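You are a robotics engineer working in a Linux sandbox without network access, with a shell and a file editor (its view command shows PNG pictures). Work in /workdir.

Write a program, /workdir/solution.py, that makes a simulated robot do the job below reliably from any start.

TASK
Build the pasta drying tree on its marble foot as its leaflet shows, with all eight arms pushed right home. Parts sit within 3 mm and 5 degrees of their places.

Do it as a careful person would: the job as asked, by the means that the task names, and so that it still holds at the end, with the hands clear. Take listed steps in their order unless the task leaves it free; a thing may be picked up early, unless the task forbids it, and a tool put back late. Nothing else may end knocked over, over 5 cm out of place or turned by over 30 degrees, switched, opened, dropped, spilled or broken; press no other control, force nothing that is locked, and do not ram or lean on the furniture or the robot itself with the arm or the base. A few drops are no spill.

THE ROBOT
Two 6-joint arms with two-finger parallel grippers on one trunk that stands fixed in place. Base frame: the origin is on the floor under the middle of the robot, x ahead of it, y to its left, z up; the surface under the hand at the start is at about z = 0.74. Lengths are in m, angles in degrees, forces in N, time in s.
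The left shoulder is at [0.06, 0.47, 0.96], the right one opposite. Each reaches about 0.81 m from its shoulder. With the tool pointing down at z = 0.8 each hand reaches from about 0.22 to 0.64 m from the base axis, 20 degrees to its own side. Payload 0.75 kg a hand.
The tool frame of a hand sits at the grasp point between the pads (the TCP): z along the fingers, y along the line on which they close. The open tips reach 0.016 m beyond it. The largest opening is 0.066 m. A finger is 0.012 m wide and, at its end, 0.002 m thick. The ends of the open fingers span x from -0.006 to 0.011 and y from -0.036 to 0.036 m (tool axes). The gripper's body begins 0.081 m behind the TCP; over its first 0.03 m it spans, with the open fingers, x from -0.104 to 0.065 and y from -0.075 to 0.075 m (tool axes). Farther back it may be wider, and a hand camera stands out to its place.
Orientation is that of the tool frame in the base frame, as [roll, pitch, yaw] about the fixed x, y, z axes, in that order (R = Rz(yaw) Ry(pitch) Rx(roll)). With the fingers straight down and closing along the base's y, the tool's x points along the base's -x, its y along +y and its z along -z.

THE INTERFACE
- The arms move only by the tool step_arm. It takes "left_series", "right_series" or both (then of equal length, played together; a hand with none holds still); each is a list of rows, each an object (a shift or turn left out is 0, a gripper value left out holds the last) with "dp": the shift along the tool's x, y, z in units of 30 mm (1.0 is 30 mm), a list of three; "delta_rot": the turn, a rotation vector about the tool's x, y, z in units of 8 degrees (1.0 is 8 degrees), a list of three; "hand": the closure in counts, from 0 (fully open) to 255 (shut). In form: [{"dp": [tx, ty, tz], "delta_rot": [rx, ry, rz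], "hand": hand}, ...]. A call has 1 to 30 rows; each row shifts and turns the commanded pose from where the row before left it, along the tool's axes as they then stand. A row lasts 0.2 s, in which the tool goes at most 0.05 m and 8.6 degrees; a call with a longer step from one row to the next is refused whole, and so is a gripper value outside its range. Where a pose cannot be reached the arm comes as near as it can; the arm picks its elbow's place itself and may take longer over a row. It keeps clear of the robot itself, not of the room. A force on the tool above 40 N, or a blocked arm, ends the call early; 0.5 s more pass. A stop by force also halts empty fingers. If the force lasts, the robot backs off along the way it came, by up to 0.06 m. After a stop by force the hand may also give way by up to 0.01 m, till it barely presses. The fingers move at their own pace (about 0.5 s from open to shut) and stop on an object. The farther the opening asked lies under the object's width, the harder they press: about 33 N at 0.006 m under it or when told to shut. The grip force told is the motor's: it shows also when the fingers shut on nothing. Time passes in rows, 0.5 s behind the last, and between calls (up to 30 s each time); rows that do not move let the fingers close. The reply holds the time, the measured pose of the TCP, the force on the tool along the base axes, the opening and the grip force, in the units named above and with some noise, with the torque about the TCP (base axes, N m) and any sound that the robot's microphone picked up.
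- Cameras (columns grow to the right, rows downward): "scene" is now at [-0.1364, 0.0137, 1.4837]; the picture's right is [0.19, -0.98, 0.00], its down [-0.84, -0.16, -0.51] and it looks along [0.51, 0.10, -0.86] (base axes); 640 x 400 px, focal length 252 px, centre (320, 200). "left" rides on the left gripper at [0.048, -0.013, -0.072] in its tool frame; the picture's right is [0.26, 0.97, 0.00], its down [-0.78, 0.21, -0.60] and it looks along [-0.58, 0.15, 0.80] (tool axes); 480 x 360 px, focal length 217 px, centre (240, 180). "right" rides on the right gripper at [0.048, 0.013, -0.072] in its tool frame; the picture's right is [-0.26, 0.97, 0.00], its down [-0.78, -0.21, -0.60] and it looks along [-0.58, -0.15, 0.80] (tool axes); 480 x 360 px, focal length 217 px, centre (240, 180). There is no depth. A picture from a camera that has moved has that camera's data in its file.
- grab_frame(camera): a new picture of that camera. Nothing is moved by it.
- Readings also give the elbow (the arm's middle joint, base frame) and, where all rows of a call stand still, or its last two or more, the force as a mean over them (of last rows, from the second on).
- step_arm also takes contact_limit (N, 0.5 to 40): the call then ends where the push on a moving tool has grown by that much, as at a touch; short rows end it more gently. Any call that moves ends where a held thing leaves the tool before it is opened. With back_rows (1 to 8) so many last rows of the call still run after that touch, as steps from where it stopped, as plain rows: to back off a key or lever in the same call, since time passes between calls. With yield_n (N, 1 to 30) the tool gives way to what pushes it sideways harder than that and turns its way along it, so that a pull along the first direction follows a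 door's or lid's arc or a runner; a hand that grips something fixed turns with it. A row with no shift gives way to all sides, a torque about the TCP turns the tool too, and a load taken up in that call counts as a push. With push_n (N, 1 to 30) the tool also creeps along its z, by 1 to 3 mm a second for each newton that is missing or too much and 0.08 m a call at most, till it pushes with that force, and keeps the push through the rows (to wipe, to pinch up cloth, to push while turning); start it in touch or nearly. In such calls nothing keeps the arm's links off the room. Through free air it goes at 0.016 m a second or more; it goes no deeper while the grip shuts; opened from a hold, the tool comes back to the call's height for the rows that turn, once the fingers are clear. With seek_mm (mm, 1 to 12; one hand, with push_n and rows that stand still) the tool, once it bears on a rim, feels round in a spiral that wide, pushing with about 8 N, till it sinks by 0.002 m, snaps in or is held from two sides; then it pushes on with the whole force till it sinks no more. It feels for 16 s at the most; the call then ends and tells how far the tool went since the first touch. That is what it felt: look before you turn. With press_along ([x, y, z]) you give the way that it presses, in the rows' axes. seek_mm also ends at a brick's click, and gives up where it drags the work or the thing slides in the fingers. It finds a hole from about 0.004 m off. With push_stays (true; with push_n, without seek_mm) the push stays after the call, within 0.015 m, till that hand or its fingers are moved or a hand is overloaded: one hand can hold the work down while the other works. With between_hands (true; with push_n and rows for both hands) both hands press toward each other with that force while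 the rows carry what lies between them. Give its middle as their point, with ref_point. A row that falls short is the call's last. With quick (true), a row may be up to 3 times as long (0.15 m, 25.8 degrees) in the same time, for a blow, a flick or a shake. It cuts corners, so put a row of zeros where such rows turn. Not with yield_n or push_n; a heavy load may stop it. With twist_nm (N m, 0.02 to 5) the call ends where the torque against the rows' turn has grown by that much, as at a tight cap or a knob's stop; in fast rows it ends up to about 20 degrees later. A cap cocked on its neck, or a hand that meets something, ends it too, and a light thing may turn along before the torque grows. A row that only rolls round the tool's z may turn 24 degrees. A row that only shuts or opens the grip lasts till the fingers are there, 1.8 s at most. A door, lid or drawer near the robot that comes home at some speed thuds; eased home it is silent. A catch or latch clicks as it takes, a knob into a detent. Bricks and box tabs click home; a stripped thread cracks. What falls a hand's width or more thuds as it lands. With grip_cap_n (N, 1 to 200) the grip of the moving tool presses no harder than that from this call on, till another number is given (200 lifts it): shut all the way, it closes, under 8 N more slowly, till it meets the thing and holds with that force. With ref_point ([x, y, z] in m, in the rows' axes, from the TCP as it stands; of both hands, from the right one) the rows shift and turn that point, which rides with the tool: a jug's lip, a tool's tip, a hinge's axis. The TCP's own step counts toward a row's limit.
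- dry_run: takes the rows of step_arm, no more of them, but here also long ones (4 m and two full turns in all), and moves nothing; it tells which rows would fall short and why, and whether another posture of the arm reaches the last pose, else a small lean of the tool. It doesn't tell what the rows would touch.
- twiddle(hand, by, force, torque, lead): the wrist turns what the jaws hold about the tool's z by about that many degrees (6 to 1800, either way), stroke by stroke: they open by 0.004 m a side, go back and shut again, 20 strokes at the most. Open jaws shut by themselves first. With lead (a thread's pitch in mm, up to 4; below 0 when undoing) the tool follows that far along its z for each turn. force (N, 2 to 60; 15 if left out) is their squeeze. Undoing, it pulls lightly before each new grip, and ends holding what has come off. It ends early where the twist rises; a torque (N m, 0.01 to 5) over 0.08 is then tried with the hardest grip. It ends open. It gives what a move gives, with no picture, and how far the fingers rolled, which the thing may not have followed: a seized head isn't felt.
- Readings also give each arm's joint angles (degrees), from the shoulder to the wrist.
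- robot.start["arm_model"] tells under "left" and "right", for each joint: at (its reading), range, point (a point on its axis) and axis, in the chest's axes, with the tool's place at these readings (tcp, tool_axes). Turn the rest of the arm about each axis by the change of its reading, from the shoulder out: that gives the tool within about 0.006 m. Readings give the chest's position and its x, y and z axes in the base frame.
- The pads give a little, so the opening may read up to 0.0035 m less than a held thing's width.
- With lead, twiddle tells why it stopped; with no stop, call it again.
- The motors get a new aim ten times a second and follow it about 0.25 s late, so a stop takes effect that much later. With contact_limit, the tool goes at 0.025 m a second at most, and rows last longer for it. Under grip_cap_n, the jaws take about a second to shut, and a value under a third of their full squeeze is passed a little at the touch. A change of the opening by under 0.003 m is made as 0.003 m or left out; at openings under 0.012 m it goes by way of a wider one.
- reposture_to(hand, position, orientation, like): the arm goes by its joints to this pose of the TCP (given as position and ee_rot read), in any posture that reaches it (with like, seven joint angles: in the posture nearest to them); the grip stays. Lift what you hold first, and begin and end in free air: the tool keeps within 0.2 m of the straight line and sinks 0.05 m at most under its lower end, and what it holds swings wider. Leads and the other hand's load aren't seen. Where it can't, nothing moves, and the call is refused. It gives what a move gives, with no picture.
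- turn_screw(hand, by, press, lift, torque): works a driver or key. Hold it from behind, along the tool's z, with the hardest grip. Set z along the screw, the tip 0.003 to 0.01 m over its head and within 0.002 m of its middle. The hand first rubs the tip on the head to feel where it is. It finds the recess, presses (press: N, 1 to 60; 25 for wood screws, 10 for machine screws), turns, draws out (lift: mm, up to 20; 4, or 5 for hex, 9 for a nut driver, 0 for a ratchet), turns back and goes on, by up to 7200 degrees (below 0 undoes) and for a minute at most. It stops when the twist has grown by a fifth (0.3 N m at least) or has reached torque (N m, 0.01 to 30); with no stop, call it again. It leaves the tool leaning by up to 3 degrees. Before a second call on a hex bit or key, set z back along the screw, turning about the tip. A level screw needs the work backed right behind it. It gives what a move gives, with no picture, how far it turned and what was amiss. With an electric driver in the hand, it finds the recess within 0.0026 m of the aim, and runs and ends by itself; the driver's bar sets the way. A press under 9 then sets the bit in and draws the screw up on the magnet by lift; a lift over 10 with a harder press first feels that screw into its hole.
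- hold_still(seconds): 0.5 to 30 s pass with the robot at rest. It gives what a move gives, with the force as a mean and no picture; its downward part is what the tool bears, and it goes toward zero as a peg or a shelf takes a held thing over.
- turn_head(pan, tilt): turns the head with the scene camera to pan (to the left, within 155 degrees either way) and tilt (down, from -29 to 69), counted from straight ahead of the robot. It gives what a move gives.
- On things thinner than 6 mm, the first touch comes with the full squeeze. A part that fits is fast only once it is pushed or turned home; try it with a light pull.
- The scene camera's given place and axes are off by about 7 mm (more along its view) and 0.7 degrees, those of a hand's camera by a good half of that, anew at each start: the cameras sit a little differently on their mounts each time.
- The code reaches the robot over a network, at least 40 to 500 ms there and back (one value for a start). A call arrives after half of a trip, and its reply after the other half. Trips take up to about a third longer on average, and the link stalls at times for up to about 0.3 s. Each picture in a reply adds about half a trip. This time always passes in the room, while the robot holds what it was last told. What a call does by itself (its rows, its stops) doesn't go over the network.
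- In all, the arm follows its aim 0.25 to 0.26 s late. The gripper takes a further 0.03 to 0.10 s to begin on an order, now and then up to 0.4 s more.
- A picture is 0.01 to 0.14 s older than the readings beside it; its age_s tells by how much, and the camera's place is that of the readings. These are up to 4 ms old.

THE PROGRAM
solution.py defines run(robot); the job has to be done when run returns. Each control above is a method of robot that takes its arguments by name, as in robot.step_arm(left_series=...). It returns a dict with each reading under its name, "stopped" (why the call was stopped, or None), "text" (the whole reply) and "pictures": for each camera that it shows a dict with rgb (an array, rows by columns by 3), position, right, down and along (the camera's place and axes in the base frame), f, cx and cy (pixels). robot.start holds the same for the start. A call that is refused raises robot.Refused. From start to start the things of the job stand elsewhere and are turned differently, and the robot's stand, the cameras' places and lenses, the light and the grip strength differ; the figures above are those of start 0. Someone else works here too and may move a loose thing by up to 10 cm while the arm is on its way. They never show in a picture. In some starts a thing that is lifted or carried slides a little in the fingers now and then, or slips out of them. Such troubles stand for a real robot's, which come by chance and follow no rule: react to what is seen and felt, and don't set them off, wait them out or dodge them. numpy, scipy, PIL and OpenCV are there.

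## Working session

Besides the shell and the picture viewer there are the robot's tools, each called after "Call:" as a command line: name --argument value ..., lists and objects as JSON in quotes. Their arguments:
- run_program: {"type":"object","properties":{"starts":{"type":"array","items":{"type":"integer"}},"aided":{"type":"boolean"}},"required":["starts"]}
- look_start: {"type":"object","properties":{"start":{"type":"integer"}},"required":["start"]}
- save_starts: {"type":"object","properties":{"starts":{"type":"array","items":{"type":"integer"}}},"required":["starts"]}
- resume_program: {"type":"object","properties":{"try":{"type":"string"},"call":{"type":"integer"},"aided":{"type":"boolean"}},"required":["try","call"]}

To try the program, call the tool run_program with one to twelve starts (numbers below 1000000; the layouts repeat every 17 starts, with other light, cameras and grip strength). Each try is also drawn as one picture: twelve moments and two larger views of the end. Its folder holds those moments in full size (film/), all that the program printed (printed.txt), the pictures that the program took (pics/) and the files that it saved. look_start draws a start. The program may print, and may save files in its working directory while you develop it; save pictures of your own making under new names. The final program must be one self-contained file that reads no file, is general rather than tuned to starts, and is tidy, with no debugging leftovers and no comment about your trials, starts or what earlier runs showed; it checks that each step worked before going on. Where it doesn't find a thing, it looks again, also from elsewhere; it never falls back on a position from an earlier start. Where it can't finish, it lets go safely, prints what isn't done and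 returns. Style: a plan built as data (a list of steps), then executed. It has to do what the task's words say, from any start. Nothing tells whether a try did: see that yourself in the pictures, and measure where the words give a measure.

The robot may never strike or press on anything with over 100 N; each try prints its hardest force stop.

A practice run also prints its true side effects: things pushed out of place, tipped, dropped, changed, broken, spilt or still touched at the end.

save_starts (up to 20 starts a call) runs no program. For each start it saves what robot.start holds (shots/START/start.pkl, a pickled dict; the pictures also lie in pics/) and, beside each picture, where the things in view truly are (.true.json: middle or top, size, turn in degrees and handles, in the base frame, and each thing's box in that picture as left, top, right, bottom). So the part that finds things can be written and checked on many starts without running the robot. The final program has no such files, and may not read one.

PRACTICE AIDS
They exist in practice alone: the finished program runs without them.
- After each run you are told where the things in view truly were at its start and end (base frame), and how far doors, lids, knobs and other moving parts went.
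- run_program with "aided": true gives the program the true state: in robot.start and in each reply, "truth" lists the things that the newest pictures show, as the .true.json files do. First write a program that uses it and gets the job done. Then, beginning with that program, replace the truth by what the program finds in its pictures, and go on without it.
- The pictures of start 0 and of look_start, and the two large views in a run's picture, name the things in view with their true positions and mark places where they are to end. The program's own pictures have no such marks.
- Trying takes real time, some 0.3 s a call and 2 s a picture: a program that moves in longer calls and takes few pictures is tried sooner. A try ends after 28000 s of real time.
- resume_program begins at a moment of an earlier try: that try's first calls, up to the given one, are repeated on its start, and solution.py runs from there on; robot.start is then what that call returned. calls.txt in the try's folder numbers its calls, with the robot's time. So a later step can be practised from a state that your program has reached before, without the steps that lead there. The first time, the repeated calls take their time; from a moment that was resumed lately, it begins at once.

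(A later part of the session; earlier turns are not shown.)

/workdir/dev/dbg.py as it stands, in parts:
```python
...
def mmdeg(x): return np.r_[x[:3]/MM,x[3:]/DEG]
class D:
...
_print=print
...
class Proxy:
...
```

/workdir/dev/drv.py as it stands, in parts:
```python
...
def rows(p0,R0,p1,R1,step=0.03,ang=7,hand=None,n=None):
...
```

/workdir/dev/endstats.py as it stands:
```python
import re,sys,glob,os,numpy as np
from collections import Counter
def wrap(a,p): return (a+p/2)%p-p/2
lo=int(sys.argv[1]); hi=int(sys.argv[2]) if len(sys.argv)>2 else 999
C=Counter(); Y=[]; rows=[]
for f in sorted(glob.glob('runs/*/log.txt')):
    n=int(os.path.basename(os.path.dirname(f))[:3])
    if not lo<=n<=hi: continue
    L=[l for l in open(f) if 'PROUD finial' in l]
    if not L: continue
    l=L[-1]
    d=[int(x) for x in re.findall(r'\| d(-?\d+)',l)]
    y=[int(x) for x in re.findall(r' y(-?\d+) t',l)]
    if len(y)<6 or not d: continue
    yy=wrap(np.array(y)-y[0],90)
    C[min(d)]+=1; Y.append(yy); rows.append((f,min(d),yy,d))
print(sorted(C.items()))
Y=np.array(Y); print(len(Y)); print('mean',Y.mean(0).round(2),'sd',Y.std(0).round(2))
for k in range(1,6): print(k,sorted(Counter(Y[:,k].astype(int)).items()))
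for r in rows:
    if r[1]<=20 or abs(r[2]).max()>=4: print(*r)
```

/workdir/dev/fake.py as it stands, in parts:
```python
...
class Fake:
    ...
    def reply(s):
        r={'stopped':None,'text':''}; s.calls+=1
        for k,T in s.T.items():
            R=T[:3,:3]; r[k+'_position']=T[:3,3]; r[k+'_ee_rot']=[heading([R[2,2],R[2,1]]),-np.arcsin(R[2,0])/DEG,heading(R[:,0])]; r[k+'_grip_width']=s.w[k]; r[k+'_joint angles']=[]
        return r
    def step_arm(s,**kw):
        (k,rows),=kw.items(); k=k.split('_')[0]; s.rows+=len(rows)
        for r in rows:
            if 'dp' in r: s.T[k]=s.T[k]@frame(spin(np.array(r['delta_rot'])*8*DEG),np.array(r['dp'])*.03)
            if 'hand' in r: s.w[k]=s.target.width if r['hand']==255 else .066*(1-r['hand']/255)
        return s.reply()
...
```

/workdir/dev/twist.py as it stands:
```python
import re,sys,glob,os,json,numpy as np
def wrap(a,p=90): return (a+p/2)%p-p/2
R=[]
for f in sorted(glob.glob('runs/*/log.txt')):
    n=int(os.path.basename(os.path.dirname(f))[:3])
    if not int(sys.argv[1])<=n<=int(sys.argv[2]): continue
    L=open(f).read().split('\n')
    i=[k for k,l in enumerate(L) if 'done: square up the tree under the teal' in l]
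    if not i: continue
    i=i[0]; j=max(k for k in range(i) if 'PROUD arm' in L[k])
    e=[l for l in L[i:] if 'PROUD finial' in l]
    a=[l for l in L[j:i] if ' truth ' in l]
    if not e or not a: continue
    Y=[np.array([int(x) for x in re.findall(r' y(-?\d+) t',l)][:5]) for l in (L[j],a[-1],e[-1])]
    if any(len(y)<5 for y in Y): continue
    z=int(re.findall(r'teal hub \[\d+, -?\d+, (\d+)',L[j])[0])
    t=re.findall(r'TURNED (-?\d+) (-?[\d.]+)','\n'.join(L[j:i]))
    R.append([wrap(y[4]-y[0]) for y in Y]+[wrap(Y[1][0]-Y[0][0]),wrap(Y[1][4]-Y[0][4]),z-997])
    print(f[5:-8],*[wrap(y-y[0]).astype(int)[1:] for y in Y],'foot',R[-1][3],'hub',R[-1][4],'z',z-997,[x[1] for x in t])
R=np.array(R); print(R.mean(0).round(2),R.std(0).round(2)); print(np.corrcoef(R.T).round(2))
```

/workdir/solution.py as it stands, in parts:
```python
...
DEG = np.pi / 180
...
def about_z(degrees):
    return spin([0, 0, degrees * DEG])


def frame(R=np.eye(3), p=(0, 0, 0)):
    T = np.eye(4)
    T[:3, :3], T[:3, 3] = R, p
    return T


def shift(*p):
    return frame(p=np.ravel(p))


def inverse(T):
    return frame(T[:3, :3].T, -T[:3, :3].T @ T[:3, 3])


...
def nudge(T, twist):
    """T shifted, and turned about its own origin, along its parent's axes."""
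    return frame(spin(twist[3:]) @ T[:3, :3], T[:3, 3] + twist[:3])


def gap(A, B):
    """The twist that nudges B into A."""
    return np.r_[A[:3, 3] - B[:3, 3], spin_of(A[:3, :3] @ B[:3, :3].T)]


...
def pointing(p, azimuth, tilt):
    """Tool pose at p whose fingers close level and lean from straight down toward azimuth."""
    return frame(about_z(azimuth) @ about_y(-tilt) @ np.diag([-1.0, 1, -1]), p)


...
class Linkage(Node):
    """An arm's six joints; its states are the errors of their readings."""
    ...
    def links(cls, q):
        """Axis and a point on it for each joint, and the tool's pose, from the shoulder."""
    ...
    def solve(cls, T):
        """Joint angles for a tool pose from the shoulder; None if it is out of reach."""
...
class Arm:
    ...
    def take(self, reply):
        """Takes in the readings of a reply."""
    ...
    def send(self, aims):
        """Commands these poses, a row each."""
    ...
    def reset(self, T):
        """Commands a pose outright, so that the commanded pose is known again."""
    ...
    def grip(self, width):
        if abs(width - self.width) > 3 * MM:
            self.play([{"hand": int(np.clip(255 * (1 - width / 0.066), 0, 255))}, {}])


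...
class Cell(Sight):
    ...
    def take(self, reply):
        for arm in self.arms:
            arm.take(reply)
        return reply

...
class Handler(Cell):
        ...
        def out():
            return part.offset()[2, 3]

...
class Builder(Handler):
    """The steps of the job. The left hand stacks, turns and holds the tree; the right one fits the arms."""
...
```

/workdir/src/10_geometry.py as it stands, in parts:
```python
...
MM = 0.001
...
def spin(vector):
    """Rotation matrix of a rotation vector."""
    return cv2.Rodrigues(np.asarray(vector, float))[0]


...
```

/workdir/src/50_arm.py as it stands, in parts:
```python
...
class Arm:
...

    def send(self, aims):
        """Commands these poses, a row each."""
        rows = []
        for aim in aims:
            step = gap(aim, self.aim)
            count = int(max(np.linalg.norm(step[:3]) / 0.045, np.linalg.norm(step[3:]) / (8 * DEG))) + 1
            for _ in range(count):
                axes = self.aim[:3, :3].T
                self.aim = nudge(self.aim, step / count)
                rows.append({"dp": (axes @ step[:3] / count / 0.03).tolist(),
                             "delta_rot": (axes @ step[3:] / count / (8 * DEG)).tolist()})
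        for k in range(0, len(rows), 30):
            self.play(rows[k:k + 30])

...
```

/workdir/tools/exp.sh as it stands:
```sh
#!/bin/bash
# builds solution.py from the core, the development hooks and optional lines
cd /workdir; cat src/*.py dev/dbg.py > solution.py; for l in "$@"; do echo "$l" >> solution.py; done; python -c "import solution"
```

```bash
cd /workdir && cat > dev/e12.py <<'EOF'
def run(robot):
    robot=Proxy(robot); b=Builder(robot); D.cell=b; a=b.left
    T=pointing([0.35,0.2,1.0],0,20)
    def probe(label):
        base=a.aim.copy(); out=[]
        for sign in (1,-1):
            q=Linkage.solve(inverse(a.shoulder)@base)
            a.send([a.shoulder@Linkage.links(q+sign*3*(1-k/4))[2] for k in range(5)]+[base]*2)
            out.append(gap(a.read,base))
        _print(label,np.round(mmdeg(np.mean(out,0)),2).tolist())
    def raw(rows):
        for k in range(0,len(rows),30): r=b.take(robot.step_arm(left_series=rows[k:k+30]))
    a.reset(T); probe('start'); probe('again'); probe('again')
    for n,dp in ((150,0.004),(300,0.0004),(150,0.0151)):
        a.reset(T); raw([{'dp':[0,dp,0]}]*n); a.aim=a.aim@shift(0,dp*n*0.03,0); probe('dp %g total %.1f'%(dp,dp*n*30))
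    for n,dr in ((150,0.004),(300,0.0004),(150,0.0151)):
        a.reset(T); raw([{'delta_rot':[0,0,dr]}]*n); a.aim=a.aim@frame(about_z(dr*n*8)); probe('dr %g total %.1f'%(dr,dr*n*8))
    a.reset(T); probe('reset')
    for k in range(40): raw([{}])
    probe('40 empty calls')
    for k in range(20): a.grip(0.03 if k%2 else 0.06)
    probe('20 grips')
    rng=np.random.default_rng(0)
    for rep in range(3):
        a.reset(T)
        for k in range(10):
            U=nudge(T,np.r_[rng.uniform(-0.08,0.08,3),rng.uniform(-25,25,3)*DEG]); a.send([U,T])
        probe('big loops')
    for rep in range(3):
        a.reset(T)
        for k in range(30):
            U=nudge(T,np.r_[rng.uniform(-0.005,0.005,3),rng.uniform(-1,1,3)*DEG]); a.send([U,U,T])
        probe('small loops')
    _print(D.reply['text'])
EOF
cat src/*.py dev/dbg.py dev/e12.py > solution.py; python -c "import solution"
```

```text
(no output)
```

Call:
run_program --starts '[292]' --aided true

```text
start 292: the program ran to its end; ended at 634 s after 270 calls; force stops 0; side effects: none; picture: runs/060_start292/film.png
truly, at the start (base frame, m): marble foot middle [0.411, 0.025, 0.76], turned -116.0 degrees; tall column middle [0.372, 0.262, 0.812], turned -9.0 degrees; dark hub middle [0.263, 0.369, 0.765], turned 145.0 degrees; short spacer middle [0.33, 0.177, 0.767], turned 122.0 degrees; teal hub middle [0.461, 0.332, 0.765], turned 152.0 degrees; ball finial middle [0.22, 0.211, 0.766], turned 97.0 degrees; drying arm middle [0.237, -0.288, 0.761], turned 0.0 degrees; drying arm middle [0.27, -0.275, 0.761], turned 0.0 degrees; drying arm middle [0.302, -0.263, 0.761], turned 0.0 degrees; drying arm middle [0.335, -0.25, 0.761], turned 0.0 degrees; drying arm middle [0.368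, -0.238, 0.761], turned 0.0 degrees; drying arm middle [0.4, -0.225, 0.761], turned 0.0 degrees; drying arm middle [0.433, -0.213, 0.761], turned 0.0 degrees; drying arm middle [0.466, -0.2, 0.761], turned 0.0 degrees; arm rest middle [0.351, -0.244, 0.75], turned -69.0 degrees; leaflet middle [0.638, -0.175, 0.873], turned -92.0 degrees
truly, at the end (base frame, m): marble foot middle [0.411, 0.025, 0.76], turned -116.0 degrees; tall column middle [0.372, 0.262, 0.812], turned -9.0 degrees; dark hub middle [0.263, 0.369, 0.765], turned 145.0 degrees; short spacer middle [0.33, 0.177, 0.767], turned 122.0 degrees; teal hub middle [0.461, 0.332, 0.765], turned 152.0 degrees; ball finial middle [0.22, 0.211, 0.766], turned 97.0 degrees; drying arm middle [0.237, -0.288, 0.761], turned 0.0 degrees; drying arm middle [0.27, -0.275, 0.761], turned 0.0 degrees; drying arm middle [0.302, -0.263, 0.761], turned 0.0 degrees; drying arm middle [0.335, -0.25, 0.761], turned 0.0 degrees; drying arm middle [0.368, -0.238, 0.761], turned 0.0 degrees; drying arm middle [0.4, -0.225, 0.761], turned 0.0 degrees; drying arm middle [0.433, -0.213, 0.761], turned 0.0 degrees; drying arm middle [0.466, -0.2, 0.761], turned 0.0 degrees; arm rest middle [0.351, -0.244, 0.75], turned -69.0 degrees; leaflet middle [0.638, -0.175, 0.873], turned -92.0 degrees
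start [-1.45, 0.3, -9.0, 0.91, 1.09, 0.01]
again [-0.9, 0.05, -8.4, 0.95, 1.04, 0.07]
again [-1.3, 1.6, -8.3, 0.95, 0.89, -0.07]
dp 0.004 total 18.0 [-1.05, -2.35, -8.3, 0.81, 1.04, 0.12]
dp 0.0004 total 3.6 [-0.5, -2.5, -9.55, 1.14, 0.99, 0.09]
dp 0.0151 total 68.0 [-0.7, 8.65, -6.7, 0.72, 0.94, -0.06]
dr 0.004 total 4.8 [-1.55, 1.4, -9.05, 1.0, 0.99, 0.41]
dr 0.0004 total 1.0 [-1.1, 1.65, -9.05, 0.73, 0.98, 0.81]
dr 0.0151 total 18.1 [-1.85, 0.3, -8.65, 1.0, 0.83, -0.09]
reset [-1.0, 0.1, -8.0, 1.1, 0.94, -0.08]
40 empty calls [-0.6, 0.85, -9.05, 1.14, 1.14, 0.04]
20 grips [-1.5, 0.6, -9.5, 1.05, 0.89, -0.09]
big loops [-0.4, 0.95, -9.3, 1.1, 1.04, 0.02]
big loops [-0.8, 1.25, -9.55, 1.1, 0.89, -0.13]
big loops [0.35, 1.35, -8.45, 1.0, 0.89, -0.06]
small loops [0.35, 0.6, -8.7, 0.96, 0.94, -0.03]
small loops [-1.2, 1.4, -9.1, 1.0, 0.89, 0.09]
small loops [-0.9, 0.55, -7.4, 0.86, 0.74, -0.01]
t: 634.2
left_position: [0.3489, 0.1994, 1.0019]
left_ee_rot: [-179.5, 20.2, -179.6]
left_ft_force: [0.3, -0.5, 5.5]
left_mean force: [-0.35, -1.08, 4.9]
left_torque: [-0.27, -0.06, -0.01]
left_grip_width: 0.03
left_grip_force: 0.0
left_joint angles: [50.8, -0.6, 0.0, 104.3, -17.0, 64.0, 56.8]
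left_elbow: [0.096, 0.4259, 1.2608]
right_position: [0.404, -0.3503, 1.0103]
right_ee_rot: [180.0, -0.5, 179.9]
right_ft_force: [0.1, 0.0, -0.6]
right_mean force: [0.08, 0.12, -0.1]
right_torque: [-0.01, 0.01, 0.0]
right_grip_width: 0.066
right_grip_force: 0.0
right_joint angles: [19.1, 2.0, 0.0, 97.2, 0.2, 81.4, 19.1]
right_elbow: [0.1261, -0.4471, 1.2581]
left joints allow a turn about the tool's z of: [230.0, -110.0]
chest position: [0.0001, 0.0, 0.9599]
chest axes: [[1.0, 0.0, 0.0], [0.0, 1.0, 0.0], [0.0, 0.0, 1.0]]
head pan, tilt: [1.1, 46.3]
```

```bash
cd /workdir && cat > dev/e13.py <<'EOF'
def run(robot):
    robot=Proxy(robot); b=Builder(robot); D.cell=b; a=b.left
    T=pointing([0.35,0.2,1.0],-35,35)@frame(about_z(25)); R=T[:3,:3]
    def probe():
        base=a.aim.copy(); out=[]
        for sign in (1,-1,1,-1):
            q=Linkage.solve(inverse(a.shoulder)@base)
            a.send([a.shoulder@Linkage.links(q+sign*3*(1-k/4))[2] for k in range(5)]+[base]*2)
            out.append(gap(a.read,base))
        return mmdeg(np.mean(out,0))
    def raw(rows):
        for k in range(0,len(rows),30): r=b.take(robot.step_arm(left_series=rows[k:k+30]))
    a.reset(T); z=probe(); _print('R',R.round(4).tolist(),'base',z.round(2).tolist())
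    tests=[(150,[0.1,0,0],[0,0,0]),(150,R.T@[0.1,-0.1,0],[0,0,0]),(150,[0,0.04,0.07],[0,0,0]),
           (600,[0,0,0],[0.01,0,0]),(600,[0,0,0],[0,0.014,0]),(600,[0,0,0],[0,0,0.006]),(600,[0,0,0],[0.004,0.004,0.004]),(600,[0,0,0],R.T@[0,0,0.01])]
    for n,dp,dr in tests:
        dp,dr=np.array(dp,float),np.array(dr,float)
        a.reset(T); raw([{'dp':(dp/30).tolist(),'delta_rot':(dr/8).tolist()}]*n)
        a.aim=T@frame(spin(dr*n*DEG),dp*n*MM); e=probe()-z
        tot=np.r_[R@dp*n,R@dr*n]+e
        _print(n,dp.round(3).tolist(),dr.round(4).tolist(),'| per row base',(tot/n).round(4).tolist(),'tool',(np.r_[R.T@tot[:3],R.T@tot[3:]]/n).round(4).tolist())
EOF
cat src/*.py dev/dbg.py dev/e13.py > solution.py; python -c "import solution"; sed -n 1,105p src/10_geometry.py
```

```text
"""Builds the pasta drying tree: foot, column, dark hub, four arms, spacer, teal hub, four arms, finial.

The parts are found by laying their shapes over the pictures. One filter holds their poses together with the errors
of the arms and cameras. The steps are listed in PLAN, at the end.
"""
from collections import Counter, namedtuple
from itertools import combinations, product, zip_longest

import cv2
import numpy as np
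from scipy.sparse.csgraph import dijkstra
from scipy.spatial import ConvexHull

MM = 0.001
DEG = np.pi / 180
TABLE = 0.74
UP = np.array([0.0, 0.0, 1.0])


class Trouble(Exception):
    """A step did not work out."""


class Stopped(Trouble):
    """An arm met too much force."""


# ---------------------------------------------------------------- geometry

def unit(v):
    return v / (np.linalg.norm(v, axis=-1, keepdims=True) + 1e-15)


def spin(vector):
    """Rotation matrix of a rotation vector."""
    return cv2.Rodrigues(np.asarray(vector, float))[0]


def spin_of(R):
    """Rotation vector of a rotation matrix."""
    half = np.array([R[2, 1] - R[1, 2], R[0, 2] - R[2, 0], R[1, 0] - R[0, 1]]) / 2
    return half if np.trace(R) > 2.9999 else cv2.Rodrigues(np.ascontiguousarray(R))[0].ravel()


def about_x(degrees):
    return spin([degrees * DEG, 0, 0])


def about_y(degrees):
    return spin([0, degrees * DEG, 0])


def about_z(degrees):
    return spin([0, 0, degrees * DEG])


def frame(R=np.eye(3), p=(0, 0, 0)):
    T = np.eye(4)
    T[:3, :3], T[:3, 3] = R, p
    return T


def shift(*p):
    return frame(p=np.ravel(p))


def inverse(T):
    return frame(T[:3, :3].T, -T[:3, :3].T @ T[:3, 3])


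def carry(T, points):
    return np.asarray(points) @ T[:3, :3].T + T[:3, 3]


def nudge(T, twist):
    """T shifted, and turned about its own origin, along its parent's axes."""
    return frame(spin(twist[3:]) @ T[:3, :3], T[:3, 3] + twist[:3])


def gap(A, B):
    """The twist that nudges B into A."""
    return np.r_[A[:3, 3] - B[:3, 3], spin_of(A[:3, :3] @ B[:3, :3].T)]


def spatial(R, origin):
    """Maps a twist about origin, in the axes R, to one about the world's origin."""
    return np.block([[R, np.cross(origin, R.T).T], [np.zeros((3, 3)), R]])


def spread(mm, degrees):
    """Covariance of a pose with these deviations in place and turn."""
    return np.diag(np.r_[np.ones(3) * mm * MM, np.ones(3) * degrees * DEG] ** 2)


def ramp(x, zero, one):
    return np.clip((x - zero) / (one - zero), 0, 1)


def heading(v):
    return np.arctan2(v[1], v[0]) / DEG


def level(degrees):
    return np.array([np.cos(degrees * DEG), np.sin(degrees * DEG), 0])
```

Call:
run_program --starts '[292]' --aided true

```text
start 292: the program ran to its end; ended at 877 s after 160 calls; force stops 0; side effects: none; picture: runs/061_start292/film.png
truly, at the start (base frame, m): marble foot middle [0.411, 0.025, 0.76], turned -116.0 degrees; tall column middle [0.372, 0.262, 0.812], turned -9.0 degrees; dark hub middle [0.263, 0.369, 0.765], turned 145.0 degrees; short spacer middle [0.33, 0.177, 0.767], turned 122.0 degrees; teal hub middle [0.461, 0.332, 0.765], turned 152.0 degrees; ball finial middle [0.22, 0.211, 0.766], turned 97.0 degrees; drying arm middle [0.237, -0.288, 0.761], turned 0.0 degrees; drying arm middle [0.27, -0.275, 0.761], turned 0.0 degrees; drying arm middle [0.302, -0.263, 0.761], turned 0.0 degrees; drying arm middle [0.335, -0.25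, 0.761], turned 0.0 degrees; drying arm middle [0.368, -0.238, 0.761], turned 0.0 degrees; drying arm middle [0.4, -0.225, 0.761], turned 0.0 degrees; drying arm middle [0.433, -0.213, 0.761], turned 0.0 degrees; drying arm middle [0.466, -0.2, 0.761], turned 0.0 degrees; arm rest middle [0.351, -0.244, 0.75], turned -69.0 degrees; leaflet middle [0.638, -0.175, 0.873], turned -92.0 degrees
truly, at the end (base frame, m): marble foot middle [0.411, 0.025, 0.76], turned -116.0 degrees; tall column middle [0.372, 0.262, 0.812], turned -9.0 degrees; dark hub middle [0.263, 0.369, 0.765], turned 145.0 degrees; short spacer middle [0.33, 0.177, 0.767], turned 122.0 degrees; teal hub middle [0.461, 0.332, 0.765], turned 152.0 degrees; ball finial middle [0.22, 0.211, 0.766], turned 97.0 degrees; drying arm middle [0.237, -0.288, 0.761], turned 0.0 degrees; drying arm middle [0.27, -0.275, 0.761], turned 0.0 degrees; drying arm middle [0.302, -0.263, 0.761], turned 0.0 degrees; drying arm middle [0.335, -0.25, 0.761], turned 0.0 degrees; drying arm middle [0.368, -0.238, 0.761], turned 0.0 degrees; drying arm middle [0.4, -0.225, 0.761], turned 0.0 degrees; drying arm middle [0.433, -0.213, 0.761], turned 0.0 degrees; drying arm middle [0.466, -0.2, 0.761], turned 0.0 degrees; arm rest middle [0.351, -0.244, 0.75], turned -69.0 degrees; leaflet middle [0.638, -0.175, 0.873], turned -92.0 degrees
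R [[-0.3657, 0.8034, 0.4698], [0.772, 0.5438, -0.329], [-0.5198, 0.2424, -0.8192]] base [-1.07, 0.4, -8.0, 0.87, 1.02, -0.02]
150 [0.1, 0.0, 0.0] [0.0, 0.0, 0.0] | per row base [-0.0398, 0.0875, -0.0537, 0.0004, -0.0004, -0.0012] tool [0.11, 0.0026, -0.0035, 0.0001, -0.0002, 0.0013]
150 [-0.114, 0.026, 0.08] [0.0, 0.0, 0.0] | per row base [0.0818, -0.1088, -0.0388, 0.001, -0.0001, 0.0002] tool [-0.0938, -0.0029, 0.1061, -0.0006, 0.0008, 0.0004]
150 [0.0, 0.04, 0.07] [0.0, 0.0, 0.0] | per row base [0.0433, -0.0247, -0.0895, 0.0013, -0.0003, -0.0003] tool [0.0116, -0.0003, 0.1018, -0.0006, 0.0008, 0.001]
600 [0.0, 0.0, 0.0] [0.01, 0.0, 0.0] | per row base [-0.0007, 0.0009, -0.0021, -0.0036, 0.0076, -0.0053] tool [0.002, -0.0005, 0.0011, 0.0099, -0.0, 0.0002]
600 [0.0, 0.0, 0.0] [0.0, 0.014, 0.0] | per row base [0.001, 0.0015, -0.003, 0.0083, 0.0052, 0.0026] tool [0.0024, 0.0008, 0.0025, -0.0003, 0.0101, 0.0001]
600 [0.0, 0.0, 0.0] [0.0, 0.0, 0.006] | per row base [0.0013, 0.0015, 0.0, 0.0046, -0.0035, -0.0082] tool [0.0006, 0.0018, 0.0001, -0.0002, -0.0002, 0.01]
600 [0.0, 0.0, 0.0] [0.004, 0.004, 0.004] | per row base [0.0011, 0.0017, -0.0005, 0.0004, -0.0003, -0.0001] tool [0.0012, 0.0017, 0.0004, -0.0003, 0.0002, 0.0003]
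600 [0.0, 0.0, 0.0] [-0.0052, 0.0024, -0.0082] | per row base [0.0004, 0.0014, -0.0014, -0.0005, -0.0045, 0.0134] tool [0.0016, 0.0007, 0.0009, -0.0103, 0.0004, -0.0098]
```

```bash
cd /workdir && python - <<'EOF'
p='src/50_arm.py'; s=open(p).read()
old=s[s.index('    def send(self, aims):'):s.index('        for k in range(0, len(rows), 30):')]
new='''    def send(self, aims):
        """Commands these poses, a row each. The robot rounds its rows, so they are rounded here, lest the aim drift."""
        rows = []
        for aim in aims:
            step = gap(aim, self.aim)
            count = int(max(np.linalg.norm(step[:3]) / 0.045, np.linalg.norm(step[3:]) / (8 * DEG))) + 1
            for remaining in range(count, 0, -1):
                way, turn = gap(aim, self.aim).reshape(2, 3) @ self.aim[:3, :3] / remaining
                mm, degrees = np.round(way / MM, 1), np.round(turn / DEG, 2)
                self.aim = self.aim @ frame(spin(degrees * DEG), mm * MM)
                rows.append({"dp": (mm / 30).tolist(), "delta_rot": (degrees / 8).tolist()})
'''
s=s.replace(old,new); open(p,'w').write(s)
EOF
cat > dev/e14.py <<'EOF'
def run(robot):
    robot=Proxy(robot); b=Builder(robot); D.cell=b; a=b.left
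    T=pointing([0.35,0.2,1.0],-35,35)@frame(about_z(25)); R=T[:3,:3]
    def probe():
        base=T; out=[]
        for sign in (1,-1,1,-1):
            q=Linkage.solve(inverse(a.shoulder)@base)
            a.send([a.shoulder@Linkage.links(q+sign*3*(1-k/4))[2] for k in range(5)]+[base]*2)
            out.append(gap(a.read,base))
        return mmdeg(np.mean(out,0))
    a.reset(T); z=probe(); rng=np.random.default_rng(0)
    for rep in range(5):
        for k in range(12):
            U=nudge(T,np.r_[rng.uniform(-0.08,0.08,3),rng.uniform(-25,25,3)*DEG]); n=int(rng.integers(1,80)); st=gap(U,T)
            a.send([nudge(T,st*(i+1)/n) for i in range(n)]+[T])
        _print((probe()-z).round(2).tolist())
EOF
cat src/*.py dev/dbg.py dev/e14.py > solution.py; python -c "import solution"
```

```text
(no output)
```

Call:
run_program --starts '[292]' --aided true

```text
start 292: the program ran to its end; ended at 680 s after 143 calls; force stops 0; side effects: none; picture: runs/062_start292/film.png
truly, at the start (base frame, m): marble foot middle [0.411, 0.025, 0.76], turned -116.0 degrees; tall column middle [0.372, 0.262, 0.812], turned -9.0 degrees; dark hub middle [0.263, 0.369, 0.765], turned 145.0 degrees; short spacer middle [0.33, 0.177, 0.767], turned 122.0 degrees; teal hub middle [0.461, 0.332, 0.765], turned 152.0 degrees; ball finial middle [0.22, 0.211, 0.766], turned 97.0 degrees; drying arm middle [0.237, -0.288, 0.761], turned 0.0 degrees; drying arm middle [0.27, -0.275, 0.761], turned 0.0 degrees; drying arm middle [0.302, -0.263, 0.761], turned 0.0 degrees; drying arm middle [0.335, -0.25, 0.761], turned 0.0 degrees; drying arm middle [0.368, -0.238, 0.761], turned 0.0 degrees; drying arm middle [0.4, -0.225, 0.761], turned 0.0 degrees;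 drying arm middle [0.433, -0.213, 0.761], turned 0.0 degrees; drying arm middle [0.466, -0.2, 0.761], turned 0.0 degrees; arm rest middle [0.351, -0.244, 0.75], turned -69.0 degrees; leaflet middle [0.638, -0.175, 0.873], turned -92.0 degrees
truly, at the end (base frame, m): marble foot middle [0.411, 0.025, 0.76], turned -116.0 degrees; tall column middle [0.372, 0.262, 0.812], turned -9.0 degrees; dark hub middle [0.263, 0.369, 0.765], turned 145.0 degrees; short spacer middle [0.33, 0.177, 0.767], turned 122.0 degrees; teal hub middle [0.461, 0.332, 0.765], turned 152.0 degrees; ball finial middle [0.22, 0.211, 0.766], turned 97.0 degrees; drying arm middle [0.237, -0.288, 0.761], turned 0.0 degrees; drying arm middle [0.27, -0.275, 0.761], turned 0.0 degrees; drying arm middle [0.302, -0.263, 0.761], turned 0.0 degrees; drying arm middle [0.335, -0.25, 0.761], turned 0.0 degrees; drying arm middle [0.368, -0.238, 0.761], turned 0.0 degrees; drying arm middle [0.4, -0.225, 0.761], turned 0.0 degrees; drying arm middle [0.433, -0.213, 0.761], turned 0.0 degrees; drying arm middle [0.466, -0.2, 0.761], turned 0.0 degrees; arm rest middle [0.351, -0.244, 0.75], turned -69.0 degrees; leaflet middle [0.638, -0.175, 0.873], turned -92.0 degrees
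[0.92, 0.85, 0.55, -0.05, -0.12, 0.05]
[-0.1, 0.2, 0.98, -0.04, -0.04, 0.01]
[0.35, 0.28, 0.38, -0.03, -0.06, 0.1]
[0.35, 0.57, 0.13, -0.03, 0.01, 0.09]
[0.07, 0.07, -0.05, -0.0, -0.05, 0.12]
```

```bash
cd /workdir && tools/exp.sh "MAXFAIL=25"; python dev/endstats.py 59 59; python dev/twist.py 59 59 | tail -8; python dev/creep.py 59 59; python dev/creep.py 52 54
```

```text
[(21, 11)]
11
mean [ 0.   -0.09  0.18  0.09 -0.27 -0.27] sd [0.   0.51 0.83 1.16 0.86 0.86]
1 [(np.int64(-1), 2), (np.int64(0), 8), (np.int64(1), 1)]
2 [(np.int64(-1), 2), (np.int64(0), 6), (np.int64(1), 2), (np.int64(2), 1)]
3 [(np.int64(-2), 1), (np.int64(-1), 2), (np.int64(0), 5), (np.int64(1), 1), (np.int64(2), 2)]
4 [(np.int64(-2), 1), (np.int64(-1), 3), (np.int64(0), 5), (np.int64(1), 2)]
5 [(np.int64(-2), 1), (np.int64(-1), 3), (np.int64(0), 5), (np.int64(1), 2)]
059_start294 [-1 -3 -6 -7] [-1  0  0 -1] [0 0 0 0] foot 0.0 hub 6.0 z 1 ['11.1', '-3.8']
[-7.73 -0.64 -0.27  0.    7.09  1.18] [0.75 1.07 0.86 0.   1.   0.39]
[[ 1.    0.44  0.68   nan -0.28 -0.17]
 [ 0.44  1.    0.8    nan  0.74  0.28]
 [ 0.68  0.8   1.     nan  0.35 -0.12]
 [  nan   nan   nan   nan   nan   nan]
 [-0.28  0.74  0.35   nan  1.    0.43]
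 [-0.17  0.28 -0.12   nan  0.43  1.  ]]
grasp                    n    48 mean 0.000 sd 0.00  >1.2: 0.000  sum 0
grasp+bigturn            n   329 mean 0.074 sd 0.62  >1.2: 0.024  sum 24
letgo                    n   507 mean -0.010 sd 0.56  >1.2: 0.008  sum -5
other                    n  2997 mean -0.002 sd 0.30  >1.2: 0.002  sum -6
pushL                    n   148 mean 0.003 sd 0.64  >1.2: 0.034  sum 0
pushR                    n   300 mean 0.042 sd 0.56  >1.2: 0.010  sum 13
rockL                    n    44 mean -0.039 sd 0.59  >1.2: 0.000  sum -2
rockR                    n   147 mean -0.042 sd 0.60  >1.2: 0.014  sum -6
square                   n   417 mean 0.032 sd 0.58  >1.2: 0.019  sum 13
travelL                  n   653 mean -0.000 sd 0.05  >1.2: 0.000  sum -0
first -0.13 0.41 [-0.2  0.3  0.7  0.9]
final 0 48 0.44 0.51 [0.4 0.9 1.6 1.8]
final 1 44 -0.01 0.45 [0.1 0.4 1.1 1.2]
grasp                    n    92 mean 0.000 sd 0.00  >1.2: 0.000  sum 0
grasp+bigturn            n   644 mean 0.019 sd 0.60  >1.2: 0.012  sum 12
letgo                    n  1011 mean -0.016 sd 0.59  >1.2: 0.012  sum -16
other                    n  4899 mean 0.005 sd 0.29  >1.2: 0.003  sum 26
pushL                    n   300 mean -0.014 sd 0.56  >1.2: 0.017  sum -4
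pushR                    n   426 mean -0.018 sd 0.57  >1.2: 0.016  sum -8
rockL                    n   108 mean 0.004 sd 0.57  >1.2: 0.019  sum 0
rockR                    n   306 mean -0.034 sd 0.58  >1.2: 0.007  sum -10
square                   n   276 mean 0.098 sd 0.59  >1.2: 0.033  sum 27
travelL                  n  1312 mean 0.024 sd 0.40  >1.2: 0.009  sum 32
first -0.06 0.41 [-0.1  0.5  0.9  1. ]
final 0 92 0.41 0.49 [0.3 1.  1.9 2.1]
final 1 92 0.12 0.45 [0.1 0.6 1.  1.3]
numpy/lib/_function_base_impl.py:3065: RuntimeWarning: invalid value encountered in divide
  c /= stddev[:, None]
numpy/lib/_function_base_impl.py:3066: RuntimeWarning: invalid value encountered in divide
  c /= stddev[None, :]
```

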